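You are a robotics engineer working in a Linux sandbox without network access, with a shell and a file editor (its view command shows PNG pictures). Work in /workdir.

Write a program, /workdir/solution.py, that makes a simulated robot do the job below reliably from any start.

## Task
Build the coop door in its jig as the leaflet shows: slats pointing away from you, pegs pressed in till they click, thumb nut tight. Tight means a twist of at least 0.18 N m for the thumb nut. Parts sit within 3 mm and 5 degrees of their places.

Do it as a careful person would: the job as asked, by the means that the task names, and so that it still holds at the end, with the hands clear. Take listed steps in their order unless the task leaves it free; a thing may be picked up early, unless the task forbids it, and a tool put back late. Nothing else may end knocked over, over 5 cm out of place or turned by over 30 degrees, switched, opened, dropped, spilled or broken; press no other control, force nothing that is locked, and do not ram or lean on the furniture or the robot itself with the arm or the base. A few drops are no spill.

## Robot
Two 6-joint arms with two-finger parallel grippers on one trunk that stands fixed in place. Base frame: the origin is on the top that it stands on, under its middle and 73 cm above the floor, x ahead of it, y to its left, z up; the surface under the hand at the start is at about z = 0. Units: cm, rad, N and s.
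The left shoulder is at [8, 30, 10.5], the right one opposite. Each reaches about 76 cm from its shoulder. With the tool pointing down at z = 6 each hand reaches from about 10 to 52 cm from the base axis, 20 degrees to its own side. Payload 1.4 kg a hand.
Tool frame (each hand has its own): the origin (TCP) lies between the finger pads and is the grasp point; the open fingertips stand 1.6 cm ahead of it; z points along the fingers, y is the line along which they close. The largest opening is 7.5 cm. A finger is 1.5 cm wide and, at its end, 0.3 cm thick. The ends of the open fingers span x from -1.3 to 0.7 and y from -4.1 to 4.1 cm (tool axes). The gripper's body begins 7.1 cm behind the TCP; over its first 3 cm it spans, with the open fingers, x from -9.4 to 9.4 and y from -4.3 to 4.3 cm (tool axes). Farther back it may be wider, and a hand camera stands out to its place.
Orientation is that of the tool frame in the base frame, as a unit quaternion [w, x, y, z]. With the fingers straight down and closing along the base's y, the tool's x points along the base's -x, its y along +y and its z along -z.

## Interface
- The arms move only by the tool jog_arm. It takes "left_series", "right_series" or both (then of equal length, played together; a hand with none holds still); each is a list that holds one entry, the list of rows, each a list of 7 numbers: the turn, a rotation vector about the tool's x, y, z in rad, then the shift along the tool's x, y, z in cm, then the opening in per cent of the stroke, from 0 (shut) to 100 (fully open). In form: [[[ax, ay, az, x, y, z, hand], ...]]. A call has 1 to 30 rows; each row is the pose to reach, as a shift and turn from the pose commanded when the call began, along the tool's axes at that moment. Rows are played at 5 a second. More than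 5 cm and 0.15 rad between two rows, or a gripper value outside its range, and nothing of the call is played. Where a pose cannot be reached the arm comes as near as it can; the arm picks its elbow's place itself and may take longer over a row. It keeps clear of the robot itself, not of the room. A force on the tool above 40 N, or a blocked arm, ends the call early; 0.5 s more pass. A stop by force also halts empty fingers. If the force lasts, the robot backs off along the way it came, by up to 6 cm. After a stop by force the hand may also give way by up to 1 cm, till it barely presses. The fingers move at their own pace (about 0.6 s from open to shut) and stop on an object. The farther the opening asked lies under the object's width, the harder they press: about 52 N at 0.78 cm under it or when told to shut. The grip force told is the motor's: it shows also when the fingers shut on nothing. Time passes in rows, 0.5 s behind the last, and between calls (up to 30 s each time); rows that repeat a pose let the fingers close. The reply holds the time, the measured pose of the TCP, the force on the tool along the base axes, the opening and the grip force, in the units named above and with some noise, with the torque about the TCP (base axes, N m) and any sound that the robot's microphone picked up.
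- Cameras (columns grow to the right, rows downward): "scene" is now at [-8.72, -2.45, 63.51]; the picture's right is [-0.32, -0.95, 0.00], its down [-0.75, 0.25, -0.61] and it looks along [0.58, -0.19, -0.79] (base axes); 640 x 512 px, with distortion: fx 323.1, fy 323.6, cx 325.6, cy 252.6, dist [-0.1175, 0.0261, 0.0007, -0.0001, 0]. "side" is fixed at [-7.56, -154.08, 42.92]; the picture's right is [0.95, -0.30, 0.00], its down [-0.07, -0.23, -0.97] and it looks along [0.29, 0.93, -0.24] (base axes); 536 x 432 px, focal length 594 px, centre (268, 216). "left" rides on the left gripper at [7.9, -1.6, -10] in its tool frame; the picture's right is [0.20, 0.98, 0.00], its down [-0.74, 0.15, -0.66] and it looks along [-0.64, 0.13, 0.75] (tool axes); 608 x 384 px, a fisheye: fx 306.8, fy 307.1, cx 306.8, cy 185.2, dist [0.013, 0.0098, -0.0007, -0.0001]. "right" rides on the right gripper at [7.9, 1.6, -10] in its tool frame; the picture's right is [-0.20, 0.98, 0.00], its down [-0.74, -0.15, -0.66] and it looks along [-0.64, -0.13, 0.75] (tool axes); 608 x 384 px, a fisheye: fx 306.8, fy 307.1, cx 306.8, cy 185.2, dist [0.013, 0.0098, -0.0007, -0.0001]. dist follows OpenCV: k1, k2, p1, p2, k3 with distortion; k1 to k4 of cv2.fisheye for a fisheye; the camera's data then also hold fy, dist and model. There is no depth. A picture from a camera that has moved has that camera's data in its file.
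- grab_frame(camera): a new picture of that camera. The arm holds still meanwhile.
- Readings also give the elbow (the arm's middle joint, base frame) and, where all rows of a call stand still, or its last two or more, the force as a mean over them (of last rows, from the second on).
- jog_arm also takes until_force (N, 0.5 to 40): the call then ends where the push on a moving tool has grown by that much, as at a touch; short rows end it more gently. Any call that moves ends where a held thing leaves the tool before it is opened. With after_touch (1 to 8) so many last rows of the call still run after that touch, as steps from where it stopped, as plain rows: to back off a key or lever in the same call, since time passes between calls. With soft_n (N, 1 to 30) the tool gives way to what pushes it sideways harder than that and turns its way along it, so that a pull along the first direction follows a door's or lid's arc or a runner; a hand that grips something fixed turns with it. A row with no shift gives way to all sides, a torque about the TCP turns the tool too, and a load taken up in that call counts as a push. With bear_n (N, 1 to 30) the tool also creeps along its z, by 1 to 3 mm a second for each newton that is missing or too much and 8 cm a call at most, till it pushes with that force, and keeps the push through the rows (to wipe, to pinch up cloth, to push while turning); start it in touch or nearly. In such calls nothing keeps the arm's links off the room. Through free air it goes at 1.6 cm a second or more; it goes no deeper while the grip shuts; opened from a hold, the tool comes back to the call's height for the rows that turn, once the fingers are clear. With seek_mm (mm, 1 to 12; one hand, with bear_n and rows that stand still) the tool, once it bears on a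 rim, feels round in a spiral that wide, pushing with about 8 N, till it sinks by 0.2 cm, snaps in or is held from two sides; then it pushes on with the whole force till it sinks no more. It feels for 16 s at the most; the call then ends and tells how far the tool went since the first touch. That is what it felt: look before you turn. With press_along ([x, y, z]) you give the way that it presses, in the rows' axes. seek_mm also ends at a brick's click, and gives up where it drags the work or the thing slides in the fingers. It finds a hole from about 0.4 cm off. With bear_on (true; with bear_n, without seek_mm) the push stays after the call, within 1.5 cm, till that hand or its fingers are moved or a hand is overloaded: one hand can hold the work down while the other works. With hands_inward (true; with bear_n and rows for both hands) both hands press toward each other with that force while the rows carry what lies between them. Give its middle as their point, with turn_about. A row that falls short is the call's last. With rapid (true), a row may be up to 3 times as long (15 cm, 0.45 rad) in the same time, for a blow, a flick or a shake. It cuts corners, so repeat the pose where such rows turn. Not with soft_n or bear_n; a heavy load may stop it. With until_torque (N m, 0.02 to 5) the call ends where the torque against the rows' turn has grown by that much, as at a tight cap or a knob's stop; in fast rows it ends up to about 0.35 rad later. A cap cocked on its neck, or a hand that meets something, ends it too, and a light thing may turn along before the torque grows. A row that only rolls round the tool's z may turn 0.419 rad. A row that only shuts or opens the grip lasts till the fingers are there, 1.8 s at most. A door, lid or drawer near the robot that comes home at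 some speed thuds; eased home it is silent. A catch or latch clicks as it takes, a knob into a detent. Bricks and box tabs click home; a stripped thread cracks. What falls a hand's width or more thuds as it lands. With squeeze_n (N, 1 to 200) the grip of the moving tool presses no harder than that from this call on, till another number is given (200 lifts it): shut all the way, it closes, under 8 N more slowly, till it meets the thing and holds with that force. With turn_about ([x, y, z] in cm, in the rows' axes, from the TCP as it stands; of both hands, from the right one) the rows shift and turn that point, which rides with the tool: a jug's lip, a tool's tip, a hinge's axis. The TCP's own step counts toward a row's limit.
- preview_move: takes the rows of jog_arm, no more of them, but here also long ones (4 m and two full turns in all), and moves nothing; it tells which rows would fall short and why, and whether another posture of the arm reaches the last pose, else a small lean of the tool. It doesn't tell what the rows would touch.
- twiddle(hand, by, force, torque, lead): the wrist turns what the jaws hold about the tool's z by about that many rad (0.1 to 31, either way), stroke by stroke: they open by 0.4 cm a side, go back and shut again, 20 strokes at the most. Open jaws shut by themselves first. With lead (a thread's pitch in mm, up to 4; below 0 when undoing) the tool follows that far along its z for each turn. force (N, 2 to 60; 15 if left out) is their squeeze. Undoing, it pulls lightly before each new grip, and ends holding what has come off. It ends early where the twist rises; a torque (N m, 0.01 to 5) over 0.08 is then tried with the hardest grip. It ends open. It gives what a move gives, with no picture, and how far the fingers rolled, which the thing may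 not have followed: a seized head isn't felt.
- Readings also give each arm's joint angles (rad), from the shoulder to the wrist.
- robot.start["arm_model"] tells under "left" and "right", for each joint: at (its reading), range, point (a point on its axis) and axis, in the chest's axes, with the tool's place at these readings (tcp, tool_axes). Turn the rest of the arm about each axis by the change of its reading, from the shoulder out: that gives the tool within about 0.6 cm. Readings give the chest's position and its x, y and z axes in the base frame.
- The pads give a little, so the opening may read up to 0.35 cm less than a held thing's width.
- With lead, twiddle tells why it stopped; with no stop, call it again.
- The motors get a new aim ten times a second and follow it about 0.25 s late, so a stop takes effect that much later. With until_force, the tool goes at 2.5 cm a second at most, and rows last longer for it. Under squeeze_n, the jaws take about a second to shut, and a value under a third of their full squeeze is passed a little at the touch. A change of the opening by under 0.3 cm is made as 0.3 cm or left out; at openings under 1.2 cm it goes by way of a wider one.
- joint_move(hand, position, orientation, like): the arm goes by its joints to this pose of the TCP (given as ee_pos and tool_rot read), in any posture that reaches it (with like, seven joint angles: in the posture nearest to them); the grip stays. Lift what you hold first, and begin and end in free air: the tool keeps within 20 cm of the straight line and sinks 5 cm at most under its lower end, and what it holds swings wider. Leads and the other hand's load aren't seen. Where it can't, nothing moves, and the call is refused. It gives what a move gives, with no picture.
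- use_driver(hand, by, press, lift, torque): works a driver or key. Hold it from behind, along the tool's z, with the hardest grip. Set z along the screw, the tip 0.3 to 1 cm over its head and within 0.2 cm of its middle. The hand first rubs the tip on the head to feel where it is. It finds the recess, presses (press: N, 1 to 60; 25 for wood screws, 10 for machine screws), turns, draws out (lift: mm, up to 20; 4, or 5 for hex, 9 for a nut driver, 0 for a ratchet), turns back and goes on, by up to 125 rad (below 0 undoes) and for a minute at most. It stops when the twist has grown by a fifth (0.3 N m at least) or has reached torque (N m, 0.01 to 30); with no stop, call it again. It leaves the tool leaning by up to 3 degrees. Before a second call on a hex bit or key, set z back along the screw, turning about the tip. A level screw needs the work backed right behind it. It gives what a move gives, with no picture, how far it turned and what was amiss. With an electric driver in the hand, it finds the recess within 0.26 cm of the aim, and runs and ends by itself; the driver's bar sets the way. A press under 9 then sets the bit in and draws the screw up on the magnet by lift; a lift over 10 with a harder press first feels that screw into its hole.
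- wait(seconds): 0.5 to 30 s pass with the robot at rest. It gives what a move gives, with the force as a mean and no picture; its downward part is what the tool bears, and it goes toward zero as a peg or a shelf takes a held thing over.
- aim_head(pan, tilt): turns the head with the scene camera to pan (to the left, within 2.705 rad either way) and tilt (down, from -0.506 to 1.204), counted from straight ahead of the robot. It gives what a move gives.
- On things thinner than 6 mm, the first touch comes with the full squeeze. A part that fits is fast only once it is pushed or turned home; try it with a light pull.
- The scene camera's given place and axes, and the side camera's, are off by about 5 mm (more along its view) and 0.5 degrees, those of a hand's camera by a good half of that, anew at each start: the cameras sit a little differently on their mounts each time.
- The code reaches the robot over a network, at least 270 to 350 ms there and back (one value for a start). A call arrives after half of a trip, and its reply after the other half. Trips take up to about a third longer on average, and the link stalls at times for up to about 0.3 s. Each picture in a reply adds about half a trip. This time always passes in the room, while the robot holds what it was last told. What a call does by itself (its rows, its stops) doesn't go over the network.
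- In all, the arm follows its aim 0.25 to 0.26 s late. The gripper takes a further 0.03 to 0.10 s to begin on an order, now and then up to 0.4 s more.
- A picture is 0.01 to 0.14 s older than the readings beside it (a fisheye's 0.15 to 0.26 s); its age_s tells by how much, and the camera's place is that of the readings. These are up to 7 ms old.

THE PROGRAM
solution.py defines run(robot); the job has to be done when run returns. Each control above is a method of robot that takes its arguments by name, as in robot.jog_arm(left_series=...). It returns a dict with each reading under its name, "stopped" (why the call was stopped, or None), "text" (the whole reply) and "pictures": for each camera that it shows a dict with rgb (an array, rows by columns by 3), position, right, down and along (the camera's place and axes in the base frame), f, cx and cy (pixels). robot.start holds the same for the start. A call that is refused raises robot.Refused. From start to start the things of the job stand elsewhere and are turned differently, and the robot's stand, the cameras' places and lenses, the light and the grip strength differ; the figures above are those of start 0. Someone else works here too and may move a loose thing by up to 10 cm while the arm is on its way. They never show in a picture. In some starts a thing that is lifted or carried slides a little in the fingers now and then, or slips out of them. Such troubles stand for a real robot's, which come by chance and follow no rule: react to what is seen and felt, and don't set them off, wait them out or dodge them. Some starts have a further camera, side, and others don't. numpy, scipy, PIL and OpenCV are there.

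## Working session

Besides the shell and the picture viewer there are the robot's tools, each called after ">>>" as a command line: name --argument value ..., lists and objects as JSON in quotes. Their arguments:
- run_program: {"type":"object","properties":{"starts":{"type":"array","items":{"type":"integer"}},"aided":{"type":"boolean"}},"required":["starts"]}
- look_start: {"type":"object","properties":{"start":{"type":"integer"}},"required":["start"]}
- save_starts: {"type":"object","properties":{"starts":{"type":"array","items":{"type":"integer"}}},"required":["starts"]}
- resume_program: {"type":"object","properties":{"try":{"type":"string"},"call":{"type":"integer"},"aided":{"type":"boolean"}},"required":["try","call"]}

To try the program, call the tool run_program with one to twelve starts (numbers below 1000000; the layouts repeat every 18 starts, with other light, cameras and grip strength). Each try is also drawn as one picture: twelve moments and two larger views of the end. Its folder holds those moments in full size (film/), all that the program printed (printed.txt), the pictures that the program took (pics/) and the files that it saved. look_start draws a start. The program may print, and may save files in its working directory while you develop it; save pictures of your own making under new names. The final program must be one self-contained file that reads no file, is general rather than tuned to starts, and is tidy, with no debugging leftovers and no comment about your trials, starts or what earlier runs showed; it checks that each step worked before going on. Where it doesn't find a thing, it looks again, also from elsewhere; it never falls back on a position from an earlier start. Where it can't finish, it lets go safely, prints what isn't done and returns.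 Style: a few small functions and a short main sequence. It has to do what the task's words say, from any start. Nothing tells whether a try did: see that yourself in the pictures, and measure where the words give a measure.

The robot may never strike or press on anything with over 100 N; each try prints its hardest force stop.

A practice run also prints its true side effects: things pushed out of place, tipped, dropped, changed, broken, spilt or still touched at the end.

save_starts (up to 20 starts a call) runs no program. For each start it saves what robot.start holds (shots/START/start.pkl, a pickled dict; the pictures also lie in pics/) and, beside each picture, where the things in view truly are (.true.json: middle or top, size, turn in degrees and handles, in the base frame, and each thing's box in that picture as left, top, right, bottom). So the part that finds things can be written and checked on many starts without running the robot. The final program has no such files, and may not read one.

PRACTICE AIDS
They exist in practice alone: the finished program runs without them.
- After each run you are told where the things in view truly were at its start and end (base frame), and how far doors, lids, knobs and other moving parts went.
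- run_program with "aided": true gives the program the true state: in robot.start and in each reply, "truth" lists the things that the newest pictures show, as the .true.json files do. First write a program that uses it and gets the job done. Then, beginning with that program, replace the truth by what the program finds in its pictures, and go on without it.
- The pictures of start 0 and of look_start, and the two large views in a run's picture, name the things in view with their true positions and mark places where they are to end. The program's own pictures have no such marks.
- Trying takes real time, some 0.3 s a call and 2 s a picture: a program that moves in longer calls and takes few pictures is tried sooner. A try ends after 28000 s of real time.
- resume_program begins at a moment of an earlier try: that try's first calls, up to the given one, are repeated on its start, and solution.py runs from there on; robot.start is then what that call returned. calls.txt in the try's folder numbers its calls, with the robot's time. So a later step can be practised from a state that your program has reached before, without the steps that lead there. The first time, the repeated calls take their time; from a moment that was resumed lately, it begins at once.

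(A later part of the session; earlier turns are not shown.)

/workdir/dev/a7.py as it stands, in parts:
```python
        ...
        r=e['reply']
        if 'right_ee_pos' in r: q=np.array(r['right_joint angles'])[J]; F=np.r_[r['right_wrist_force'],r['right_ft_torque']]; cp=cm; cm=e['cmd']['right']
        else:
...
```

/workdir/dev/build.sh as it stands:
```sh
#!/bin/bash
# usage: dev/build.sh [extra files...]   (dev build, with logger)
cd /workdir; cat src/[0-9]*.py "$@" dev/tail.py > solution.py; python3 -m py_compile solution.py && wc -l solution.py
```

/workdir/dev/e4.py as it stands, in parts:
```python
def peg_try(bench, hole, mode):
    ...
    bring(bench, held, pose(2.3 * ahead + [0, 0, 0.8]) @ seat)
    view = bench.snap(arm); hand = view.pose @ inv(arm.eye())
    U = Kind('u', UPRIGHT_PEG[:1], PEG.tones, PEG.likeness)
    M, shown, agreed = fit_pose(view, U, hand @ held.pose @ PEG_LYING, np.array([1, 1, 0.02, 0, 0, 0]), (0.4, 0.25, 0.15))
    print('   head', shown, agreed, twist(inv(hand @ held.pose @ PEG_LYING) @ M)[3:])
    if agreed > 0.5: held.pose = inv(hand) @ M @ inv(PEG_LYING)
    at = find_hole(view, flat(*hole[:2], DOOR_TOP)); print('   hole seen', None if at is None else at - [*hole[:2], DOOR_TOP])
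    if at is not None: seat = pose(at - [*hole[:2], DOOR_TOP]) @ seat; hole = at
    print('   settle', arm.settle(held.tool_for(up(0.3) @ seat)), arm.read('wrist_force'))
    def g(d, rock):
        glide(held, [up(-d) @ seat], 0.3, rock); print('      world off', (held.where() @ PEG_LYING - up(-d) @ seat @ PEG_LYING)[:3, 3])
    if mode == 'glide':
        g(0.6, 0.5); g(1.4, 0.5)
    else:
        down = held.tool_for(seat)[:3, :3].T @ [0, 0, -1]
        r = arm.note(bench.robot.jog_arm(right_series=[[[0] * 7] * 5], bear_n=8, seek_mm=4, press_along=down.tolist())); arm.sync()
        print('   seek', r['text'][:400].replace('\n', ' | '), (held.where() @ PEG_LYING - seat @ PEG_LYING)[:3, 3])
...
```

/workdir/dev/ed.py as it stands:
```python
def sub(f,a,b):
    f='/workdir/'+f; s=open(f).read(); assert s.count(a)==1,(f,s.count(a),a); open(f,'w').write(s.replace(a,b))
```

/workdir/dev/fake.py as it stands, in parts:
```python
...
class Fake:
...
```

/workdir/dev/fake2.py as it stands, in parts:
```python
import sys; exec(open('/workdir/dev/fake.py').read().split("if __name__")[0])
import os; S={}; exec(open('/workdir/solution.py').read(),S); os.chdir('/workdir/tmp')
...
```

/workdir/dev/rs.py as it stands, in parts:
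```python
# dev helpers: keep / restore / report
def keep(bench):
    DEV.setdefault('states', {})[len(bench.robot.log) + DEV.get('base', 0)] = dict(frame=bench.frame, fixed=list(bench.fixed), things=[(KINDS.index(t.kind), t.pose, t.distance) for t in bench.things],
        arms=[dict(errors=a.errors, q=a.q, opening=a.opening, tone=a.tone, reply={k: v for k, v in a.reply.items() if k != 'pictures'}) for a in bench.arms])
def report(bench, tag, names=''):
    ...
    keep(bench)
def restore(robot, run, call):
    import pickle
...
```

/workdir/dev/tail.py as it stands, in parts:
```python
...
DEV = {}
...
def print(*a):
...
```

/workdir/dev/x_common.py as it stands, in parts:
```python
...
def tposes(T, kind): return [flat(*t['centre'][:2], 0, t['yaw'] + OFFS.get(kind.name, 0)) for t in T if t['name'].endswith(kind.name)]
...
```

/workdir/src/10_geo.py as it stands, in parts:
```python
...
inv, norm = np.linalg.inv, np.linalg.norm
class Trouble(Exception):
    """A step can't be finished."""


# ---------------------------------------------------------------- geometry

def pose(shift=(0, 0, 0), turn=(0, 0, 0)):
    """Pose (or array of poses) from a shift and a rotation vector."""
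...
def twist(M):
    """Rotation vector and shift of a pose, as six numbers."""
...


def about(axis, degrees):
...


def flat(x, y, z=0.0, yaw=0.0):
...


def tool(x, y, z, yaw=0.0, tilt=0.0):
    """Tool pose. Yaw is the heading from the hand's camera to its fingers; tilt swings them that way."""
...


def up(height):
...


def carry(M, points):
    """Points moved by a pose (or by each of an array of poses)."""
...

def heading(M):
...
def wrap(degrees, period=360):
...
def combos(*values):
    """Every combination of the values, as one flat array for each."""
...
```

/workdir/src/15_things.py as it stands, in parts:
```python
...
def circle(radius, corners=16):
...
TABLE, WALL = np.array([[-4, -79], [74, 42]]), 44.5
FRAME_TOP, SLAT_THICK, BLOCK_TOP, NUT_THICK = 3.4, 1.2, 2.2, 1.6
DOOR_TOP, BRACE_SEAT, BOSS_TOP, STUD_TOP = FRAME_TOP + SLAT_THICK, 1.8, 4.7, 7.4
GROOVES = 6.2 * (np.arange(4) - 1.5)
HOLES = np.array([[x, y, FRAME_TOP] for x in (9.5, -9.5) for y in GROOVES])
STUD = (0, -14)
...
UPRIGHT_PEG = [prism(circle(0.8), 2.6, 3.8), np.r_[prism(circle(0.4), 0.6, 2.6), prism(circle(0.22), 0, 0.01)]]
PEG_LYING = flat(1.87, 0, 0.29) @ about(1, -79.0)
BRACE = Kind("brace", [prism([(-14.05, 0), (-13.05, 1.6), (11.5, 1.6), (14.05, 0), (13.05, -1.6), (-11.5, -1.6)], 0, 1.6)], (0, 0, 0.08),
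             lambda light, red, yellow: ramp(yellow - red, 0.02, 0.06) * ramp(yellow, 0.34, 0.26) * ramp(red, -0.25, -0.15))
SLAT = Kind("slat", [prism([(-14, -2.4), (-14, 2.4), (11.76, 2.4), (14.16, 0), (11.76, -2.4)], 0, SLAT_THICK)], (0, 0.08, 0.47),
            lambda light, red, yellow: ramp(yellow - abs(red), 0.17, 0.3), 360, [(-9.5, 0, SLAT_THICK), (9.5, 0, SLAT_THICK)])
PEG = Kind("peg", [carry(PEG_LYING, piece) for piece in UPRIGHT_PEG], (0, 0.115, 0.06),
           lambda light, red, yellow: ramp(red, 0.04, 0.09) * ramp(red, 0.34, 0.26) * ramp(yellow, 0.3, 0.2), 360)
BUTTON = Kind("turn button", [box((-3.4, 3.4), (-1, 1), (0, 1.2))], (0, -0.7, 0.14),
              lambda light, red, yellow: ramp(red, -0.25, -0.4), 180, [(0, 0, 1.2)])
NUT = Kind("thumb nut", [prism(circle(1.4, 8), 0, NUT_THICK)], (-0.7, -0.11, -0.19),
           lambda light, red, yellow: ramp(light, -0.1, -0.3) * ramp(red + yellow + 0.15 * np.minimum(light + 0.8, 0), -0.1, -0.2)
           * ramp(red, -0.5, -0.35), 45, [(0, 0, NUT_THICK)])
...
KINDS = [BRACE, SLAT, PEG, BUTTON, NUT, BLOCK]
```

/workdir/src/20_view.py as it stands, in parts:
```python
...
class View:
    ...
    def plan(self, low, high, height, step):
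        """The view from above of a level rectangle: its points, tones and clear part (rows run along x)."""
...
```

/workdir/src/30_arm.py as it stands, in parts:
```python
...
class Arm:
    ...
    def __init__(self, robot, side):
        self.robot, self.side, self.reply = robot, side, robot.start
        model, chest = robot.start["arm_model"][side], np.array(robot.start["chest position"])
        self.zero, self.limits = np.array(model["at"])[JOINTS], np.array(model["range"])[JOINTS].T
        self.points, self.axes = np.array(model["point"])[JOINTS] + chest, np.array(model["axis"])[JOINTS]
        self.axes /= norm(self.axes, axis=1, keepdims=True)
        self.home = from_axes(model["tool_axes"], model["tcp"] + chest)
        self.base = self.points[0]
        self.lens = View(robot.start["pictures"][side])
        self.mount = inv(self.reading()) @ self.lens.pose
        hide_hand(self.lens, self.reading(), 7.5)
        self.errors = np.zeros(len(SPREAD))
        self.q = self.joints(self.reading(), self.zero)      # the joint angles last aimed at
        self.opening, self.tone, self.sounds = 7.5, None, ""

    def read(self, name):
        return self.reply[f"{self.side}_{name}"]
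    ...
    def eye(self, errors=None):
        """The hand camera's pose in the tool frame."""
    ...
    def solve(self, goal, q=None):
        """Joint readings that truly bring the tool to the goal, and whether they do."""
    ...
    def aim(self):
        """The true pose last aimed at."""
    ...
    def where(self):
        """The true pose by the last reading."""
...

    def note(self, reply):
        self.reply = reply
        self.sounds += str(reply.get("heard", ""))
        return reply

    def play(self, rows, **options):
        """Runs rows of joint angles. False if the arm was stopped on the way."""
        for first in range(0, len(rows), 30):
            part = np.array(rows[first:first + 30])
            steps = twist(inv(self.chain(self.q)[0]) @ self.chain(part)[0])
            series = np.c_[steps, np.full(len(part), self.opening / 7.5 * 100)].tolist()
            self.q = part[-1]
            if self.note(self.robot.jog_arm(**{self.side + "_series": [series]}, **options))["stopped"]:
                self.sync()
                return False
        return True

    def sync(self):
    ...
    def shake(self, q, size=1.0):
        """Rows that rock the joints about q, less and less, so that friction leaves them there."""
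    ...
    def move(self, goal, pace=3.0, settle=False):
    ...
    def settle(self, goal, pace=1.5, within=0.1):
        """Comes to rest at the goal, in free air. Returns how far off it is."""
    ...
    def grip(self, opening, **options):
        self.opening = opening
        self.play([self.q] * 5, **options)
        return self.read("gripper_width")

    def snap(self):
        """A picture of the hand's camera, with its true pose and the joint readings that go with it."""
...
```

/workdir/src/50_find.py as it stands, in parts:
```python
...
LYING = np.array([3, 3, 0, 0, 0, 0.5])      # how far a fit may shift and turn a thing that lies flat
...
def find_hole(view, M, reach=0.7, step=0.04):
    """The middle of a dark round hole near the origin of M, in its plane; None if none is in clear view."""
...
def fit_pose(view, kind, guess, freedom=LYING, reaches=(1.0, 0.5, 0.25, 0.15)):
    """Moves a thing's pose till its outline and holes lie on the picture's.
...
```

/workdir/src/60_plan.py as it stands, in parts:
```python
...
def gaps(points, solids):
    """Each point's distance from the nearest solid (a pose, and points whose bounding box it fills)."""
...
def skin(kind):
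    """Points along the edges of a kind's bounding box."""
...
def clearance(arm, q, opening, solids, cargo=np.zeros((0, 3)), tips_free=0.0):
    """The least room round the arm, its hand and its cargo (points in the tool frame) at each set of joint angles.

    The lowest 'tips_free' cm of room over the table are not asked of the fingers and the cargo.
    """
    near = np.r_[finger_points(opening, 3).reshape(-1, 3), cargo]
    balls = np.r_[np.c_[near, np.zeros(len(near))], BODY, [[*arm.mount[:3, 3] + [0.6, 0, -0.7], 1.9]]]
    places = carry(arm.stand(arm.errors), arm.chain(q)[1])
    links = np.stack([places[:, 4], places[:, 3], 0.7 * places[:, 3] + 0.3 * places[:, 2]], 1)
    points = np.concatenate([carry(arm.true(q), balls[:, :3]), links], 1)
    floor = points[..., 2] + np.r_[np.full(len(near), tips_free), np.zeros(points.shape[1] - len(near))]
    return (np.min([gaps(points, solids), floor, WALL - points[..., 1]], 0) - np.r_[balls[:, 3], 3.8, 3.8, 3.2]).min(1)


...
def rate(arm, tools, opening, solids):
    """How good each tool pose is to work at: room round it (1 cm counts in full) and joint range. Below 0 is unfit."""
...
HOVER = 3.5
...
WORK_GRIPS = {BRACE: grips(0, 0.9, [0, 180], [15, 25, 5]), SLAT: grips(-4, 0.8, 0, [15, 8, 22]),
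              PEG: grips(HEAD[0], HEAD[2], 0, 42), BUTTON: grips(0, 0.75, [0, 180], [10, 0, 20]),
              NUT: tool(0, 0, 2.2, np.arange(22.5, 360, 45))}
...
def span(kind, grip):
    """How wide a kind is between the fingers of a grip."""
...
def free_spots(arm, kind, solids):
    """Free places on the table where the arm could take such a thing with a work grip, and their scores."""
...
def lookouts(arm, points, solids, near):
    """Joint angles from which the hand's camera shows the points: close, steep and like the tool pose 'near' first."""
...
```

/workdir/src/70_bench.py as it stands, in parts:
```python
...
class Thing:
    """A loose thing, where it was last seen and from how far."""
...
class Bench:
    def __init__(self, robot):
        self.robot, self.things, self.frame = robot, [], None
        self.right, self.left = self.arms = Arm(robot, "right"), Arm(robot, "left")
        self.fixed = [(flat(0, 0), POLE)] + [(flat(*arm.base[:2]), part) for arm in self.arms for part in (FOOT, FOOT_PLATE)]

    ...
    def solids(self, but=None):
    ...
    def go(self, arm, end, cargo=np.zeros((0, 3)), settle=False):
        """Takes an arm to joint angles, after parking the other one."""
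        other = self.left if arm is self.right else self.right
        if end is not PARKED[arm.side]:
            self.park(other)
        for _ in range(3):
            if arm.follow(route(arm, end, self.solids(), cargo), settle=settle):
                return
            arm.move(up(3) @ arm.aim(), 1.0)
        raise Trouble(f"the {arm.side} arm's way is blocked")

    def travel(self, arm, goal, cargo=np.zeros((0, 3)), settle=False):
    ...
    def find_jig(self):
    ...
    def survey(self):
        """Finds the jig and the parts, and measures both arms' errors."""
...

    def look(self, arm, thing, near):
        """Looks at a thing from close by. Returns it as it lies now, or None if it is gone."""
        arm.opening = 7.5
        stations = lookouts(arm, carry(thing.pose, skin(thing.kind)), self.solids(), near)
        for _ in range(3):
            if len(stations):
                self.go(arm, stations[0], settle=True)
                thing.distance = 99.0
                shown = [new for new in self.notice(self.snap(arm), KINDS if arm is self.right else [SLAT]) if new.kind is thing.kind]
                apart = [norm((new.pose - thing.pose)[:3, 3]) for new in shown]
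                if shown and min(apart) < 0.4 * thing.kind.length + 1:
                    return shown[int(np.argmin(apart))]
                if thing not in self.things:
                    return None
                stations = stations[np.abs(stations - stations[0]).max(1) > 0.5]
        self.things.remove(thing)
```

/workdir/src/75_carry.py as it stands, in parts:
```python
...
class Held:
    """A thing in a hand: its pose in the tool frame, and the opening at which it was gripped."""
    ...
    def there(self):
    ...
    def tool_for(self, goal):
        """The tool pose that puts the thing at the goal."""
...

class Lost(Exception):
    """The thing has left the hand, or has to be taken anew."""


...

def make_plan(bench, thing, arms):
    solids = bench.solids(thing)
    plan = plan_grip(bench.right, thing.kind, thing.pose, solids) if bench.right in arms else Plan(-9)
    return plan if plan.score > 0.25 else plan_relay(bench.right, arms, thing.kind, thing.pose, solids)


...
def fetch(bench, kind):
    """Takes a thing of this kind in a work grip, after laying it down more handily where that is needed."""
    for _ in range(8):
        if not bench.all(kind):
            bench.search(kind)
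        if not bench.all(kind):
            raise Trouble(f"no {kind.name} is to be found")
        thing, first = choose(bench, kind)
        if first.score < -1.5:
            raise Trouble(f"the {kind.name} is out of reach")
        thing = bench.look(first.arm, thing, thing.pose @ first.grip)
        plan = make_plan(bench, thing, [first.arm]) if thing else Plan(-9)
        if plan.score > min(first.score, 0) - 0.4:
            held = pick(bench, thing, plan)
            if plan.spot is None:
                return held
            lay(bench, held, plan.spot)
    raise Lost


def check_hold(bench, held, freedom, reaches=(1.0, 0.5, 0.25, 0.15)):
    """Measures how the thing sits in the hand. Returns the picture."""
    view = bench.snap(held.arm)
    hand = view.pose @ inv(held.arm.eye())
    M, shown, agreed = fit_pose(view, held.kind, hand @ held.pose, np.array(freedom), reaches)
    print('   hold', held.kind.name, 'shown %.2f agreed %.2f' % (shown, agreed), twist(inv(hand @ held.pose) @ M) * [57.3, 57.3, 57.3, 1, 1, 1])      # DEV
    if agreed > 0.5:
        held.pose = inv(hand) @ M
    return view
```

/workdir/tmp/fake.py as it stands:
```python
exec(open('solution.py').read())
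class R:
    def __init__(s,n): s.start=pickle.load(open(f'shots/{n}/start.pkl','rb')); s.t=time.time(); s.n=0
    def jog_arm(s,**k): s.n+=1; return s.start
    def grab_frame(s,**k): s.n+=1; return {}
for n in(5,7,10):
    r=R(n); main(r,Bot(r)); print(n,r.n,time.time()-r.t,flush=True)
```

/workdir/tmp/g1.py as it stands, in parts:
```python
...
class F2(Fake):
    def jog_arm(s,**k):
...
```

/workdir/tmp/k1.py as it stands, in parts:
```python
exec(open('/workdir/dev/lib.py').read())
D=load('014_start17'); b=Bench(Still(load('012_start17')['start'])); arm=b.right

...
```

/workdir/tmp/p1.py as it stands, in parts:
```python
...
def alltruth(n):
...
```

```bash
cd /workdir && python3 - <<'E'
exec(open('/workdir/dev/ed.py').read())
sub('src/10_geo.py','''    """A step can't be finished."""
''','''    """A step can't be finished."""


class Lost(Exception):
    """A step has to begin anew: its part has left the hand or won't go in, or the arm's way is barred."""
''')
sub('src/30_arm.py','''        self.opening, self.tone, self.sounds = 7.5, None, ""
''','''        self.opening, self.tone, self.sounds = 7.5, None, ""
        self.barred = np.zeros((0, 6))      # joint angles at which it was stopped in free air
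''')
sub('src/30_arm.py','''    def note(self, reply):
        self.reply = reply
        self.sounds += str(reply.get("heard", ""))
        return reply

''','')
sub('src/30_arm.py','''            if self.note(self.robot.jog_arm(**{self.side + "_series": [series]}, **options))["stopped"]:
                self.sync()
                return False
''','''            self.reply = self.robot.jog_arm(**{self.side + "_series": [series]}, **options)
            self.sounds += str(self.reply.get("heard", ""))
            if self.reply["stopped"] or "out of reach" in self.reply["text"]:
                self.sync()
                if "left the tool" in str(self.reply["stopped"]):
                    raise Lost
                return False
''')
sub('src/60_plan.py','''    return (np.min([gaps(points, solids), floor, WALL - points[..., 1]], 0) - np.r_[balls[:, 3], 3.8, 3.8, 3.2]).min(1)
''','''    upper_arm = norm(points[:, :, None] - np.linspace(places[:, 1], places[:, 2], 8, axis=1)[:, None], axis=3).min(2) - 4.5
    room = np.min([gaps(points, solids), floor, WALL - points[..., 1], upper_arm], 0) - np.r_[balls[:, 3], 3.8, 3.8, 3.2]
    return room.min(1) - 3 * (np.abs(q[:, None] - arm.barred).max(2) < 0.15).any(1)
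''')
sub('src/70_bench.py','''self.robot, self.things, self.frame = robot, [], None''','''self.robot, self.things, self.frame, self.held = robot, [], None, None''')
sub('src/70_bench.py','''            arm.move(up(3) @ arm.aim(), 1.0)
        raise Trouble(f"the {arm.side} arm's way is blocked")
''','''            arm.barred = np.r_[arm.barred, [arm.q]]
            arm.move(up(3) @ arm.aim(), 1.0)
        arm.barred = np.r_[arm.barred, [end]]
        raise Lost
''')
sub('src/70_bench.py','''    def look(self, arm, thing, near):''','''    def inspect(self, kind, seat, freedom=LYING):
        """Looks at a part that was just built in. Returns its pose, or None if it isn't at its seat."""
        arm = self.right
        arm.opening = 7.5
        self.go(arm, lookouts(arm, carry(seat, skin(kind)), self.solids(), arm.aim())[0], settle=True)
        M, shown, agreed = fit_pose(self.snap(arm), kind, seat, np.array(freedom), (0.4, 0.25, 0.15))
        print('   inspect', kind.name, 'shown %.2f agreed %.2f' % (shown, agreed), twist(inv(seat) @ M) * [57.3, 57.3, 57.3, 1, 1, 1])      # DEV
        return M if agreed > 0.5 else None

    def look(self, arm, thing, near):''')
s=open('/workdir/src/75_carry.py').read()
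a=s.index('class Lost'); b=s.index('def make_plan')
s=s[:a]+'''def check_hold(bench, held, freedom, reaches=(0.35, 0.25, 0.15)):
    """Measures how the thing sits in the hand. Returns the picture, and the thing's pose in the tool frame or None."""
    view = bench.snap(held.arm)
    hand = view.pose @ inv(held.arm.eye())
    M, shown, agreed = fit_pose(view, held.kind, hand @ held.pose, np.array(freedom), reaches)
    print('   hold', held.kind.name, 'shown %.2f agreed %.2f' % (shown, agreed), twist(inv(hand @ held.pose) @ M) * [57.3, 57.3, 57.3, 1, 1, 1])      # DEV
    return view, inv(hand) @ M if agreed > 0.4 else None


def take(bench, arm, kind, M, grip, opening):
    """Shuts the fingers on a thing at M, with a grip given in its axes. None if they don't find it there."""
    arm.opening = opening
    bench.travel(arm, up(HOVER) @ M @ grip)
    if arm.settle(M @ grip, within=0.15) < 0.6:
        width = arm.grip(0)
        held = Held(arm, kind, inv(grip) @ pose(M[:3, :3].T @ (M @ grip - arm.where())[:3, 3] * [1, 0, 1]))
        print('   take', kind.name, M[:3, 3], round(heading(M)), 'off', (arm.where() - M @ grip)[:3, 3], 'width', held.width)      # DEV
        if 0.75 * kind.width - 0.2 < width < opening - 0.15:
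            bench.held = held
            return held
        arm.grip(opening)
    arm.move(up(HOVER) @ M @ grip, 1.2)


def pick(bench, thing, plan):
    """Grips a loose thing and lifts it."""
    held = take(bench, plan.arm, thing.kind, thing.pose, plan.grip, plan.opening)
    if held is None:
        raise Lost
    if thing.kind.length > 10:
        seen = check_hold(bench, held, [0.5, 0.1, 0.05, 0, 0.002, 0.01])[1]
        if seen is None or norm((seen - held.pose)[:3, 3]) > 0.8:
            let_go(bench)
            raise Lost
    bench.things.remove(thing)
    held.arm.move(up(HOVER) @ held.arm.aim(), 1.2)
    return held


def bring(bench, goal, settle=True):
    """Carries the held thing to a pose in free air."""
    held = bench.held
    if held.there():
        bench.travel(held.arm, held.tool_for(goal), carry(held.pose, skin(held.kind)), settle)
    if not held.there():
        raise Lost


def let_go(bench, margin=1.0):
    held, bench.held = bench.held, None
    held.arm.grip(min(held.width + margin, 7.5))
    held.arm.move(up(HOVER) @ held.arm.aim(), 1.2)


def lay(bench, spot):
    """Puts the held thing down on the table."""
    held = bench.held
    bring(bench, up(HOVER) @ spot, False)
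    held.arm.move(held.tool_for(up(0.05) @ spot), 1.0, True)
    bench.things.append(Thing(held.kind, spot))
    let_go(bench, 1.4)


def free_hand(bench):
    """Lays down what a hand still holds, or notes where it fell."""
    held = bench.held
    if held and held.there():
        held.arm.move(up(HOVER) @ held.arm.aim(), 1.2)
        spots, worth = free_spots(bench.right, held.kind, bench.solids())
        score = np.minimum(rate(held.arm, held.tool_for(spots), held.width + 1.4, bench.solids()), worth)
        lay(bench, spots[(score - norm((spots - held.where())[:, :2, 3], axis=1) / 300).argmax()])
    elif held:
        bench.things.append(Thing(held.kind, flat(*held.where()[:2, 3], 0, heading(held.where()))))
        bench.held = None


'''+s[b:s.index('def check_hold')].rstrip()+'\n\n\n'
s=s.replace('lay(bench, held, plan.spot)','lay(bench, plan.spot)')
open('/workdir/src/75_carry.py','w').write(s)
E
cat > src/80_steps.py <<'E'
# ---------------------------------------------------------------- the steps

TAPS = [(0, 0), (1, 0), (-1, 0), (0, 1), (0, -1), (1, 1), (-1, -1), (1, -1), (-1, 1), (2, 0), (-2, 0)]


def glide(held, goals, pace=0.5, rock=0.6):
    """Takes a held thing through poses, whatever it touches, and rocks it there. Returns how far above the last it stays."""
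    arm = held.arm
    rows = arm.rows(arm.solve(held.tool_for(np.array(goals)), arm.q)[0], pace)
    arm.play(rows + (arm.shake(rows[-1], rock) if rock else rows[-1:]))
    print('   glide', (held.where() - goals[-1])[:3, 3], np.degrees(twist(inv(goals[-1]) @ held.where())[:3]), 'F', arm.read('wrist_force'), arm.read('ft_torque'), arm.read('gripper_width'))      # DEV
    if not held.there():
        raise Lost
    return (held.where() - goals[-1])[2, 3]


def best_seat(bench, seats):
    """Of some poses that are all right for the held thing, the handiest."""
    held = bench.held
    tools = held.tool_for(seats)
    score = rate(held.arm, tools, held.width + 1, bench.solids()) - np.abs(held.arm.solve(tools)[0][:, 5]) / 50
    return seats[score.argmax()]


def aside(held, goal, ahead, left=0.0, above=0.0):
    """The goal, shifted away from the hand's camera, to its left and upward."""
    yaw = heading(held.tool_for(goal)) + 180
    return flat(0, 0, 0, yaw) @ flat(ahead, left, above) @ flat(0, 0, 0, -yaw) @ goal


def enter(held, mouth, step):
    """Lowers a part into its hole or onto its stud, tapping round the place till it goes. Returns the pose at the mouth."""
    for ahead, left in TAPS:
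        goal = aside(held, mouth, step * ahead, step * left)
        held.arm.settle(held.tool_for(up(0.4) @ goal))
        if glide(held, [up(-0.65) @ goal], 0.3, 0.5) < 0.3:
            return goal
        glide(held, [up(0.5) @ goal], rock=0)
    raise Lost


def fit_brace(bench):
    """Sets the brace's far end into its corner, then lowers the other and swings it till it drops in."""
    held = fetch(bench, BRACE)
    seat = best_seat(bench, bench.frame @ flat(0, 0, BRACE_SEAT, np.array([-58.0, 122.0])))
    way = -np.sign(held.pose[0, 0])
    tip = flat(way * BRACE.length / 2, 0)

    def slanted(ahead, height, pitch, yaw=0.0):
        return seat @ tip @ flat(way * ahead, 0, height, yaw) @ about(1, way * pitch) @ inv(tip)

    for swing in (3, 4.5, 6):
        bring(bench, slanted(-0.8, 2.5, 7), False)
        check_hold(bench, held, [1.0, 0.1, 0.15, 0, 0.05, 0.01])      # DEV
        held.arm.settle(held.tool_for(slanted(-0.8, 0.5, 7)))
        glide(held, [slanted(-0.6, 0, 7), slanted(0.9, -0.05, 7)])
        glide(held, [slanted(0.9, -0.1, 2.2, yaw) for yaw in (0, swing, -swing, swing / 2, 0)], 0.4)
        if glide(held, [slanted(0.4, -0.2, 0)]) < 0.55:
            let_go(bench)
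            bench.inspect(BRACE, seat, [0.3, 0.3, 0.3, 0, 0.05, 0.02])
            return
        glide(held, [slanted(0, 0.5, 7), slanted(-0.8, 2.5, 7)], rock=0)
    raise Lost


def fit_slat(bench, groove):
    """Draws a slat back against the stop and lowers it into its groove."""
    held, seat = fetch(bench, SLAT), bench.frame @ flat(0, groove, FRAME_TOP)
    for _ in range(3):
        bring(bench, seat @ flat(0.6, 3, 2.5))
        seen = check_hold(bench, held, [1.0, 0.1, 0.15, 0, 0.05, 0.01])[1]
        held.pose = held.pose if seen is None else seen
        held.arm.move(held.tool_for(seat @ flat(0.6, 0, 2)))
        held.arm.settle(held.tool_for(seat @ flat(0.6, 0, 0.6)))
        glide(held, [seat @ flat(-0.5, 0, 0.5)])
        glide(held, [seat @ flat(-0.5, y, -0.15) for y in (0, 0.6, -0.6, 0)], 0.3)
        glide(held, [seat @ flat(-0.2, 0, -0.05)])
        let_go(bench, 0.9)
        M = bench.inspect(SLAT, seat)
        if M is None or np.abs(carry(M, SLAT.holes) - carry(seat, SLAT.holes)).max() < 0.25:
            break
        held = take(bench, bench.right, SLAT, M, WORK_GRIPS[SLAT][0], SLAT.width + 0.9)
        glide(held, [up(2) @ M], rock=0)
    bench.fixed += [(seat, piece) for piece in SLAT.pieces]


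def press(bench, place):
    """Presses a peg that stands in its hole with the shut fingers' ends. True if it clicked and is down."""
    arm = bench.right
    tools = tool(*place, DOOR_TOP + 1.2, np.arange(0, 360, 30.0)) @ pose([-0.2, 0, -1.6])
    home = tools[(rate(arm, tools, 0, bench.solids()) - norm((tools - arm.aim())[:, :3, :3], axis=(1, 2)) / 20).argmax()]
    arm.opening = 0
    bench.travel(arm, up(3) @ home)
    arm.settle(up(1.8) @ home)
    for depth in np.arange(0, 2.2, 0.3):
        clicked = "snap" in arm.sounds
        moved = arm.move(up(-depth) @ home, 0.3)
        off, force = (arm.where() - home)[:3, 3], arm.read("wrist_force")[2]
        print('   press %.1f' % depth, off, arm.read('wrist_force'), arm.sounds)      # DEV
        if clicked or not moved or force > 32 or norm(off[:2]) > 0.45:
            break
    arm.move(up(HOVER) @ home, 1.2)
    return "snap" in arm.sounds and off[2] < 0.25


def fit_peg(bench, hole):
    """Stands a peg in its hole, through the slat into the frame, and presses it home."""
    held, mouth = fetch(bench, PEG), np.r_[hole[:2], DOOR_TOP]
    goal = up(1.75) @ best_seat(bench, flat(*mouth - [0, 0, 1.75], np.arange(0, 360, 10.0)) @ inv(PEG_LYING))
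    bring(bench, aside(held, goal, 2.3, 0, 0.9))
    view, seen = check_hold(bench, held, [0.02, 0.02, 0.5, 0, 0, 0])
    held.pose = held.pose if seen is None else seen
    place = find_hole(view, flat(*mouth))
    print('   hole', None if place is None else place - mouth)      # DEV
    goal = enter(held, goal if place is None else pose(place - mouth) @ goal, 0.25)
    held.arm.sounds = ""
    for _ in range(3):
        glide(held, [up(-1.1) @ goal] + [flat(x, y, -1.75) @ goal for x, y in [*circle(-0.35, 6), (0, 0)]], 0.3, 0.5)
        stands = held.where()
        let_go(bench, 0.9)
        if press(bench, (goal @ PEG_LYING)[:2, 3] if place is None else place[:2]):
            bench.fixed.append((flat(*hole[:2], DOOR_TOP - 2.6), UPRIGHT_PEG[0]))
            return
        held = take(bench, bench.right, PEG, stands, inv(held.pose), PEG.width + 1.2)
        if held is None:
            break
    raise Trouble("a peg doesn't click home")


def fit_button(bench):
    """Slips the turn button down the stud, along the slats."""
    held = fetch(bench, BUTTON)
    seat = best_seat(bench, bench.frame @ flat(*STUD, BOSS_TOP + 0.1, np.array([0.0, 180.0]))) @ up(-0.1)
    mouth = up(STUD_TOP - BOSS_TOP) @ seat
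    bring(bench, aside(held, mouth, 0, 0, 0.9))
    seen = check_hold(bench, held, [1, 0.02, 0.02, 0, 0.03, 0.01])[1]
    held.pose = held.pose if seen is None else seen
    goal = enter(held, mouth, 0.14)
    for depth in (1.7, STUD_TOP - BOSS_TOP + 0.1):
        if glide(held, [up(-depth) @ goal], 0.3) > 0.5:
            raise Lost
    let_go(bench, 0.8)
    bench.inspect(BUTTON, seat)
    bench.fixed += [(seat, piece) for piece in BUTTON.pieces]


def persist(step, bench, *args):
    """Does a step, anew where it miscarries."""
    for _ in range(6):
        try:
            free_hand(bench)
            return step(bench, *args)
        except Lost:
            print('   LOST', _tb.format_exc().split('\n')[-5:-3])      # DEV
    raise Trouble("it keeps going wrong")


E
cat > dev/e6.py <<'E'
def nut_try(bench):
    held = fetch(bench, NUT); arm = held.arm
    mouth = best_seat(bench, bench.frame @ flat(*STUD, STUD_TOP, np.arange(0, 360, 15.0)))
    bring(bench, aside(held, mouth, 0, 0, 0.9))
    seen = check_hold(bench, held, [1, 0.02, 0.02, 0, 0, 0])[1]
    held.pose = held.pose if seen is None else seen
    goal = enter(held, mouth, 0.14); report(bench, 'entered', 'ut')
    glide(held, [up(-1.0) @ goal], 0.3, 0.5); report(bench, 'pressed', 'ut')
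    hand = held.tool_for(up(-0.9) @ goal); centre = (goal @ up(-0.9))[:3, 3]; yaw0 = heading(hand) + 180; z = hand[2, 3]
    def at(yaw): return tool(*centre[:2], z, yaw)
    def spin(a, b, step, **k):
        qs = arm.solve(at(np.linspace(a, b, int(abs(b - a) / step) + 2)[1:]))[0]
        return arm.play(list(qs) + [qs[-1]], **k)
    def state(tag):
        M = arm.where(); print(tag, 'yaw %.1f' % wrap(heading(M) + 180), M[:3, 3] - [*centre[:2], z], 'F', arm.read('wrist_force'), arm.read('ft_torque'), arm.read('gripper_width'), arm.sounds, arm.reply['stopped'])
    yaw = yaw0; print('yaw0', yaw0, 'z', z); yaw = wrap(yaw)
    for stroke in range(30):
        ok = spin(yaw, yaw0 * 0 + wrap(yaw0) - 90, 7, until_torque=0.12); state('turn'); report(bench, 'turned', 'ut')
        if not ok: break
        arm.grip(3.8); yaw = wrap(yaw0) + 90; spin(wrap(yaw0) - 90, yaw, 7); arm.settle(at(yaw)); arm.grip(0); state('regrip')
    yaw = wrap(heading(arm.where()) + 180)
    for i in range(14):
        yaw -= 1.5; q = arm.solve(at(yaw), arm.q)[0]; arm.play([q] * 2 + arm.shake(q, 0.5)); state('tight %.1f' % yaw); report(bench, '', 'ut')
        if abs(arm.read('ft_torque')[2]) > 1.2 or 'crack' in arm.sounds: break
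def run(robot):
    if 'arm_model' not in robot.start:
        bench = restore(robot, '012_start17', 214)
        persist(fit_button, bench); report(bench, 'button', 'ut'); nut_try(bench); return
    bench = Bench(robot); bench.survey(); keep(bench)
    for a in bench.arms: m = DEV[a.side][0][2]; print(a.side, len(m), np.percentile(m, [50, 90]), np.degrees(a.errors[:6]), a.errors[12:15])
    print('frame', bench.frame[:2, 3], [t.kind.name[-4:] for t in bench.things])
    persist(fit_brace, bench); report(bench, 'brace', 'brace')
    for g in GROOVES: persist(fit_slat, bench, g); report(bench, 'slat', 'slat')
    for h in carry(bench.frame, HOLES): persist(fit_peg, bench, h); report(bench, 'peg', 'peg')
    persist(fit_button, bench); report(bench, 'button', 'ut')
E
dev/build.sh dev/rs.py dev/e6.py; cat tmp/p1.py | head -30
```

```text
1403 solution.py
exec(open('/workdir/dev/lib.py').read()); DEV={}
exec(open('/workdir/dev/x_common.py').read())
import json
def alltruth(n):
    T=[]
    for c in('scene','side','left','right'):
        f=f'shots/{n}/pics/000_{c}.true.json'
        if os.path.exists(f):
            for t in json.load(open(f))['things']:
                if not any(t['name']==u['name'] and t['centre']==u['centre'] for u in T): T.append(t)
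    return T
if __name__=='__main__':
  for n in map(int,sys.argv[1:]):
    st=pickle.load(open(f'shots/{n}/start.pkl','rb')); R,L=Arm(Still(st),'right'),Arm(Still(st),'left'); T=alltruth(n); t0=time.time(); out=[]
    for kind in (BRACE,SLAT,PEG,BUTTON,NUT):
        todo=tposes(T,kind)
        while todo:
            def solids(M): return tsolids(T,M)
            sc=[best_grip(R,kind,M,solids(M))[1] for M in todo]; i=int(np.argmax(sc)); 
            if sc[i]>0.2: out.append('%s d%.1f'%(kind.name[:2],sc[i]))
            else:
                if kind is SLAT: i=int(np.argmin([M[1,3] for M in todo]))
                else: i=int(np.argmin([norm(M[:2,3]-R.base[:2]) for M in todo]))
                M=todo[i]; a,G,spot,s=plan_relay([R,L] if kind is SLAT else [R],kind,M,solids(M))
                out.append('%s R%.1f'%(kind.name[:2],s)+('' if s>0.05 else '[%.0f %.0f %.0f]'%(*M[:2,3],heading(M))))
            M=todo.pop(i); T=[t for t in T if norm(np.array(t['centre'][:2])-M[:2,3])>.01]
    print(n,'%.0fs'%(time.time()-t0),' | '.join(out),flush=True)
```

```bash
cd /workdir && cat > tmp/g1.py <<'E'
# dry run of the steps: kinematic fake, vision stubbed with the truth
exec(open('/workdir/tmp/p1.py').read().split("if __name__")[0]); exec(open('/workdir/dev/fake.py').read().split("if __name__")[0])
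import traceback as _tb
_print=print; OUT=[]
def print(*a):
    if 'LOST' in str(a[0]): OUT.append('LOST'+str(a[1:]))
class F2(Fake):
    def jog_arm(s,**k):
        r=Fake.jog_arm(s,**k); s.calls+=1; r['heard']='snap'
        for h in s.M:
            if h+'_series' in k: r[h+'_gripper_width']=max(k[h+'_series'][0][-1][6]*.075,s.w)
        return r
    def aim_head(s,**k): pass
    w=0; calls=0
def setup(n):
    r=F2(n,globals()); b=Bench(r); b.find_jig(); T=alltruth(n)
    b.fixed=[(flat(37,-19) if M is b.frame else M,c) for M,c in b.fixed]; b.frame=flat(37,-19)
    b.things=[Thing(k,M) for k in KINDS for M in tposes(T,k)]
    for a in b.arms: a.tone=np.float32([0,.15,.25])
    def notice(view,kinds): return list(b.things)
    b.notice=notice; b.inspect=lambda kind,seat,f=0: seat; return r,b
_pick=pick
def pick(bench,thing,plan):
    OUT.append(thing.kind.name[:2]+('' if plan.spot is None else plan.arm.side[0].upper())+'%.1f'%plan.score+('' if plan.score>0 else '[%.0f %.0f %.0f]'%(*thing.pose[:2,3],heading(thing.pose))))
    bench.robot.w=span(thing.kind,plan.grip)-.1; return _pick(bench,thing,plan)
def check_hold(bench,held,*a): return bench.snap(held.arm),held.pose
_bs=best_seat
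def best_seat(bench,seats):
    s=_bs(bench,seats); v=rate(bench.held.arm,bench.held.tool_for(s[None]),bench.held.width+1,bench.solids())[0]
    if v<0.3: OUT.append('seat%.1f'%v)
    return s
if __name__=='__main__':
  for n in map(int,sys.argv[1:]):
    r,b=setup(n); t=time.time(); OUT.clear()
    try:
        persist(fit_brace,b)
        for g in GROOVES: persist(fit_slat,b,g)
        for h in carry(b.frame,HOLES): persist(fit_peg,b,h)
        persist(fit_button,b)
        if 'fit_nut' in globals(): fetch(b,NUT)
    except Trouble as e: OUT.append(repr(e))
    _print(n,r.calls,'%.0fs'%(time.time()-t),' '.join(OUT),flush=True)
E
export OMP_NUM_THREADS=1; (timeout 500 python3 tmp/g1.py 17 2 > tmp/g_a.txt 2>&1 &) ; timeout 500 python3 tmp/g1.py 16 8; sleep 5; cat tmp/g_a.txt
```

```text
16 310 31s br1.0 seat-1.6 sl1.0 sl1.0 slL0.9 sl1.0 slL0.9 sl1.0 pe0.4 pe1.0 pe1.0 peR0.5 pe1.0 peR0.7 pe1.0 peR0.9 pe0.9 peR0.6 pe1.0 peR-0.7[27 -39 -115] pe1.0 tu1.0
8 331 37s br1.0 seat-1.7 sl0.7 slL0.9 sl1.0 slL0.9 sl1.0 slL0.9 sl1.0 pe1.0 pe0.5 peR1.0 pe1.0 peR1.0 pe0.9 peR1.0 pe1.0 peR1.0 pe1.0 peR0.9 pe1.0 peR0.1 pe1.0 tu1.0
17 316 26s br1.0 seat-1.7 sl1.0 sl0.7 slL0.9 sl1.0 slL0.9 sl1.0 pe1.0 pe1.0 pe0.8 pe1.0 peR1.0 pe1.0 peR1.0 pe0.9 peR1.0 pe1.0 peR0.7 pe1.0 tuR0.2 tu1.0
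2 324 41s br1.0 seat-1.6 sl1.0 sl1.0 slL0.9 sl1.0 slL0.5 sl1.0 pe1.0 pe1.0 peR1.0 pe0.9 peR1.0 pe1.0 peR1.0 pe0.9 peR1.0 pe0.9 peR-0.4[19 -36 -105] pe1.0 peR-0.7[18 -26 -134] pe1.0 tu1.0
```

```bash
cd /workdir && python3 - <<'E'
exec(open('/workdir/dev/ed.py').read())
sub('src/80_steps.py','''def best_seat(bench, seats):
    """Of some poses that are all right for the held thing, the handiest."""
    held = bench.held
    tools = held.tool_for(seats)''','''def best_seat(bench, seats, height=0.0):
    """Of some poses that are all right for the held thing, the handiest, as judged at a height above them."""
    held = bench.held
    tools = held.tool_for(up(height) @ seats)''')
sub('src/80_steps.py','np.array([-58.0, 122.0])))','np.array([-58.0, 122.0])), 3)')
sub('src/80_steps.py','''up(1.75) @ best_seat(bench, flat(*mouth - [0, 0, 1.75], np.arange(0, 360, 10.0)) @ inv(PEG_LYING))''','''best_seat(bench, flat(*mouth, np.arange(0, 360, 10.0)) @ inv(PEG_LYING), -1.75)''')
sub('src/80_steps.py','''flat(*STUD, BOSS_TOP + 0.1, np.array([0.0, 180.0]))) @ up(-0.1)''','''flat(*STUD, BOSS_TOP, np.array([0.0, 180.0])), 3)''')
sub('tmp/g1.py','''def best_seat(bench,seats):
    s=_bs(bench,seats); v=rate(bench.held.arm,bench.held.tool_for(s[None])''','''def best_seat(bench,seats,h=0):
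    s=_bs(bench,seats,h); v=rate(bench.held.arm,bench.held.tool_for(up(h)@s[None])''')
E
export OMP_NUM_THREADS=1; timeout 500 python3 tmp/g1.py 17; dev/build.sh dev/rs.py dev/e6.py
```

```text
17 316 25s br1.0 sl1.0 sl0.7 slL0.9 sl1.0 slL0.9 sl1.0 pe1.0 pe1.0 pe0.8 pe1.0 peR1.0 pe1.0 peR1.0 pe0.9 peR1.0 pe1.0 peR0.7 pe1.0 tuR0.2 tu1.0
1403 solution.py
```

>>> resume_program --try "012_start17" --call 214 --aided true

```text
start 17: the program ran to its end; ended at 756 s after 0 calls; force stops 0; side effects: none; picture: runs/015_start17/film.png
truly, at the start (base frame, cm): pointed brace middle [54.7, -51.4, 0.8], turned -48.0 degrees; pointed slat middle [34.2, 5.0, 0.6], turned -87.0 degrees; pointed slat middle [23.9, 13.0, 0.6], turned 89.0 degrees; pointed slat middle [56.9, 17.6, 0.6], turned 94.0 degrees; pointed slat middle [37.7, 31.4, 0.6], turned -115.0 degrees; turn button middle [54.9, -69.7, 0.6], turned 136.0 degrees; wooden peg middle [16.5, -23.7, 0.7], turned -95.0 degrees; wooden peg middle [39.3, -52.6, 0.7], turned 164.0 degrees; wooden peg middle [15.8, -58.1, 0.7], turned 114.0 degrees; wooden peg middle [24.2, -44.0, 0.7], turned 6.0 degrees; wooden peg middle [40.3, -64.0, 0.7], turned -103.0 degrees; wooden peg middle [39.1, -71.7, 0.7], turned -135.0 degrees; wooden peg middle [12.2, -71.7, 0.7], turned -116.0 degrees; wooden peg middle [17.9, -69.4, 0.7], turned -12.0 degrees; thumb nut middle [15.3, -40.4, 0.8], turned 44.0 degrees; peg block middle [28.0, -57.5, 1.1], turned -90.0 degrees
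truly, at the end (base frame, cm): pointed brace middle [37.1, -19.0, 2.5], turned -58.0 degrees; pointed slat middle [37.3, -28.3, 4.0], turned -90.0 degrees; pointed slat middle [37.4, -22.1, 4.0], turned -90.0 degrees; pointed slat middle [37.4, -15.9, 4.0], turned -90.0 degrees; pointed slat middle [37.4, -9.7, 4.0], turned -90.0 degrees; turn button middle [54.9, -69.7, 0.6], turned 136.0 degrees; wooden peg middle [16.5, -23.7, 0.7], turned -95.0 degrees; wooden peg middle [39.3, -52.6, 0.7], turned 164.0 degrees; wooden peg middle [15.8, -58.1, 0.7], turned 114.0 degrees; wooden peg middle [24.2, -44.0, 0.7], turned 6.0 degrees; wooden peg middle [40.3, -64.0, 0.7], turned -103.0 degrees; wooden peg middle [39.1, -71.7, 0.7], turned -135.0 degrees; wooden peg middle [12.2, -71.7, 0.7], turned -116.0 degrees; wooden peg middle [17.9, -69.4, 0.7], turned -12.0 degrees; thumb nut middle [15.3, -40.4, 0.8], turned 44.0 degrees; door frame middle [37.0, -19.0, 4.3], turned -90.0 degrees
CRASH KeyError('left')
calls 0 cpu 0
```

```bash
cd /workdir && sed -i "s/if 'arm_model' not in robot.start:/if 'left' not in robot.start['pictures']:/" dev/e6.py && dev/build.sh dev/rs.py dev/e6.py
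```

```text
1403 solution.py
```

>>> resume_program --try "012_start17" --call 214 --aided true

```text
start 17: the program ran to its end; ended at 953 s after 58 calls; force stops 0; side effects: door knob is still touched; picture: runs/016_start17/film.png
truly, at the start (base frame, cm): pointed brace middle [54.7, -51.4, 0.8], turned -48.0 degrees; pointed slat middle [34.2, 5.0, 0.6], turned -87.0 degrees; pointed slat middle [23.9, 13.0, 0.6], turned 89.0 degrees; pointed slat middle [56.9, 17.6, 0.6], turned 94.0 degrees; pointed slat middle [37.7, 31.4, 0.6], turned -115.0 degrees; turn button middle [54.9, -69.7, 0.6], turned 136.0 degrees; wooden peg middle [16.5, -23.7, 0.7], turned -95.0 degrees; wooden peg middle [39.3, -52.6, 0.7], turned 164.0 degrees; wooden peg middle [15.8, -58.1, 0.7], turned 114.0 degrees; wooden peg middle [24.2, -44.0, 0.7], turned 6.0 degrees; wooden peg middle [40.3, -64.0, 0.7], turned -103.0 degrees; wooden peg middle [39.1, -71.7, 0.7], turned -135.0 degrees; wooden peg middle [12.2, -71.7, 0.7], turned -116.0 degrees; wooden peg middle [17.9, -69.4, 0.7], turned -12.0 degrees; thumb nut middle [15.3, -40.4, 0.8], turned 44.0 degrees; peg block middle [28.0, -57.5, 1.1], turned -90.0 degrees
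truly, at the end (base frame, cm): pointed brace middle [37.1, -19.1, 2.5], turned -58.0 degrees; pointed slat middle [37.3, -28.3, 4.0], turned -90.0 degrees; pointed slat middle [37.4, -22.2, 4.0], turned -90.0 degrees; pointed slat middle [37.4, -15.9, 4.0], turned -90.0 degrees; pointed slat middle [37.4, -9.7, 4.0], turned -90.0 degrees; turn button middle [37.0, -33.1, 5.4], turned 90.0 degrees; wooden peg middle [16.5, -23.7, 0.7], turned -95.0 degrees; wooden peg middle [39.3, -52.6, 0.7], turned 164.0 degrees; wooden peg middle [15.8, -58.1, 0.7], turned 114.0 degrees; wooden peg middle [24.2, -44.0, 0.7], turned 6.0 degrees; wooden peg middle [40.3, -64.0, 0.7], turned -103.0 degrees; wooden peg middle [39.1, -71.7, 0.7], turned -135.0 degrees; wooden peg middle [12.2, -71.7, 0.7], turned -116.0 degrees; wooden peg middle [17.9, -69.4, 0.7], turned -12.0 degrees; thumb nut middle [37.0, -33.1, 7.4], turned -90.0 degrees; door frame middle [37.0, -19.1, 4.3], turned -90.0 degrees
CRASH Refused('row 11 steps farther than a row can; nothing moved')
calls 57 cpu 5
```

```bash
cd /workdir && cat runs/016_start17/out.txt | cut -c1-230 | sed "s/'utton', //; s/'b nut', //" | awk 'NR<30 || NR>1000 {print} {a[NR]=$0} END {print "..."; for(i=NR-36;i<=NR;i++) if (i>=30) print a[i]}'
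```

```text
[6]    take turn button [ 55.07 -69.82   0.  ] 47 off [-0.02 -0.01  0.12] width 6.73
[17]    take turn button [ 38.64 -57.56   0.  ] 169 off [ 0.09 -0.01  0.02] width 1.9
[21]    hold turn button shown 0.51 agreed 0.93 [-0.   -1.52 -0.03 -0.03 -0.01 -0.03]
[24]    glide [-0.26  0.08  0.45] [ 0.1  -0.24  0.  ] F [1.8, 0.5, 15.3] [0.0, -0.06, 0.04] 1.9
[25]    glide [ 0.04  0.03 -0.06] [ 0.21  0.23 -0.01] F [-4.4, 0.2, -2.9] [-0.05, -0.08, 0.0] 1.9
[27]    glide [-0.08  0.03  0.02] [-0.15 -0.13 -0.2 ] F [-3.3, 1.0, -1.3] [-0.1, 0.02, -0.01] 1.9
[28]    glide [0.01 0.1  0.03] [ 0.   -0.01  0.13] F [-1.7, -0.3, -0.5] [0.03, -0.06, 0.02] 1.9
[29]    glide [-0.14  0.01  0.14] [-0.13 -0.24 -0.09] F [2.9, 0.0, 5.6] [-0.03, 0.1, 0.0] 1.9
[33]    inspect turn button shown 1.00 agreed 0.94 [ 0.    0.   -0.34 -0.03  0.02  0.  ]
[34] button [([36.9, -33.0, 5.4], 90.0, 0)]
[39]    take thumb nut [ 15.44 -40.65   0.  ] -1 off [ 0.   -0.07  0.  ] width 2.51
[43]    hold thumb nut shown 0.48 agreed 0.45 [-0.   -0.   -0.    0.01 -0.01 -0.  ]
[45]    glide [-0.16  0.1   0.52] [-0.16  0.54  0.05] F [1.1, -2.2, 13.9] [-0.1, 0.02, 0.01] 2.51
[46]    glide [ 0.05  0.05 -0.06] [0.09 0.61 0.15] F [-4.7, 0.0, -1.3] [-0.03, -0.05, -0.01] 2.51
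[48]    glide [-0.07  0.09  0.53] [-0.27  0.56 -0.1 ] F [0.6, -2.8, 13.3] [-0.08, 0.0, 0.02] 2.51
[49]    glide [0.11 0.02 0.04] [0.06 0.5  0.05] F [-3.0, 0.4, -2.8] [0.02, -0.05, 0.02] 2.51
[51]    glide [-0.14  0.1   0.53] [-0.29  0.46 -0.26] F [0.1, -2.5, 13.0] [-0.13, 0.02, -0.05] 2.51
[52]    glide [0.1  0.   0.03] [ 0.07  0.5  -0.11] F [-4.3, 0.6, -2.4] [0.02, -0.06, -0.01] 2.51
[54]    glide [-0.12 -0.04 -0.06] [-0.38  0.01 -0.1 ] F [4.0, -0.3, 1.7] [-0.01, 0.05, -0.02] 2.51
[55] entered [([36.9, -33.0, 5.4], 90.0, 0), ([37.0, -33.1, 7.5], -90.0, 1)]
[56]    glide [-0.08 -0.01  0.15] [-0.34  0.23 -0.1 ] F [-4.8, 1.2, 0.9] [-0.05, 0.0, -0.01] 2.51
[57] pressed [([37.0, -33.1, 5.4], 90.0, 0), ([37.0, -33.1, 7.4], -90.0, 0)]
[57] yaw0 247.5 z 8.70786092522142
[57] Traceback (most recent call last):
  File "solution.py", line 1399, in run
    try: _run(r)
         ~~~~^^^
  File "solution.py", line 1368, in run
    persist(fit_button, bench); report(bench, 'button', 'ut'); nut_try(bench); return
...
                                                               ~~~~~~~^^^^^^^
  File "solution.py", line 1358, in nut_try
    ok = spin(yaw, yaw0 * 0 + wrap(yaw0) - 90, 7, until_torque=0.12); state('turn'); report(bench, 'turned', 'ut')
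  File "solution.py", line 1353, in spin
    return arm.play(list(qs) + [qs[-1]], **k)
           ~~~~~~~~^^^^^^^^^^^^^^^^^^^^^^^^^^
  File "solution.py", line 356, in play
    self.reply = self.robot.jog_arm(**{self.side + "_series": [series]}, **options)
                 ~~~~~~~~~~~~~~~~~~^^^^^^^^^^^^^^^^^^^^^^^^^^^^^^^^^^^^^^^^^^^^^^^^
  File "solution.py", line 1384, in call
    r = getattr(s._r, name)(**k)
           ~~~~~~~~~~~~^^
Refused: row 11 steps farther than a row can; nothing moved
```

```bash
cd /workdir && python3 - <<'E'
exec(open('/workdir/dev/ed.py').read())
sub('src/80_steps.py','''TAPS = [(0, 0), (1, 0), (-1, 0), (0, 1), (0, -1), (1, 1), (-1, -1), (1, -1), (-1, 1), (2, 0), (-2, 0)]''','''TAPS = sorted(zip(*combos(range(-2, 3), range(-2, 3))), key=lambda tap: np.hypot(tap[0], 1.1 * tap[1]))[:21]''')
sub('src/80_steps.py','''    let_go(bench, 0.8)
    bench.inspect(BUTTON, seat)''','''    bench.stud = held.where()[:2, 3]
    let_go(bench, 0.8)
    bench.inspect(BUTTON, seat)''')
sub('dev/e6.py','''    mouth = best_seat(bench, bench.frame @ flat(*STUD, STUD_TOP, np.arange(0, 360, 15.0)))
''','''    mouth = flat(*bench.stud, STUD_TOP, heading(tool(0, 0, 0) @ held.pose))
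''')
sub('dev/e6.py','''        qs = arm.solve(at(np.linspace(a, b, int(abs(b - a) / step) + 2)[1:]))[0]
        return arm.play(list(qs) + [qs[-1]], **k)''','''        qs = arm.rows(arm.solve(at(np.linspace(a, b, int(abs(b - a) / step) + 2)[1:]))[0], 1)
        return arm.play(qs + [qs[-1]], **k)''')
sub('dev/e6.py',"spin(yaw, yaw0 * 0 + wrap(yaw0) - 90, 7,","spin(yaw, wrap(yaw0) - 90, 6.5,")
sub('dev/e6.py',"spin(wrap(yaw0) - 90, yaw, 7)","spin(wrap(yaw0) - 90, yaw, 6.5)")
E
dev/build.sh dev/rs.py dev/e6.py
```

```text
1404 solution.py
```

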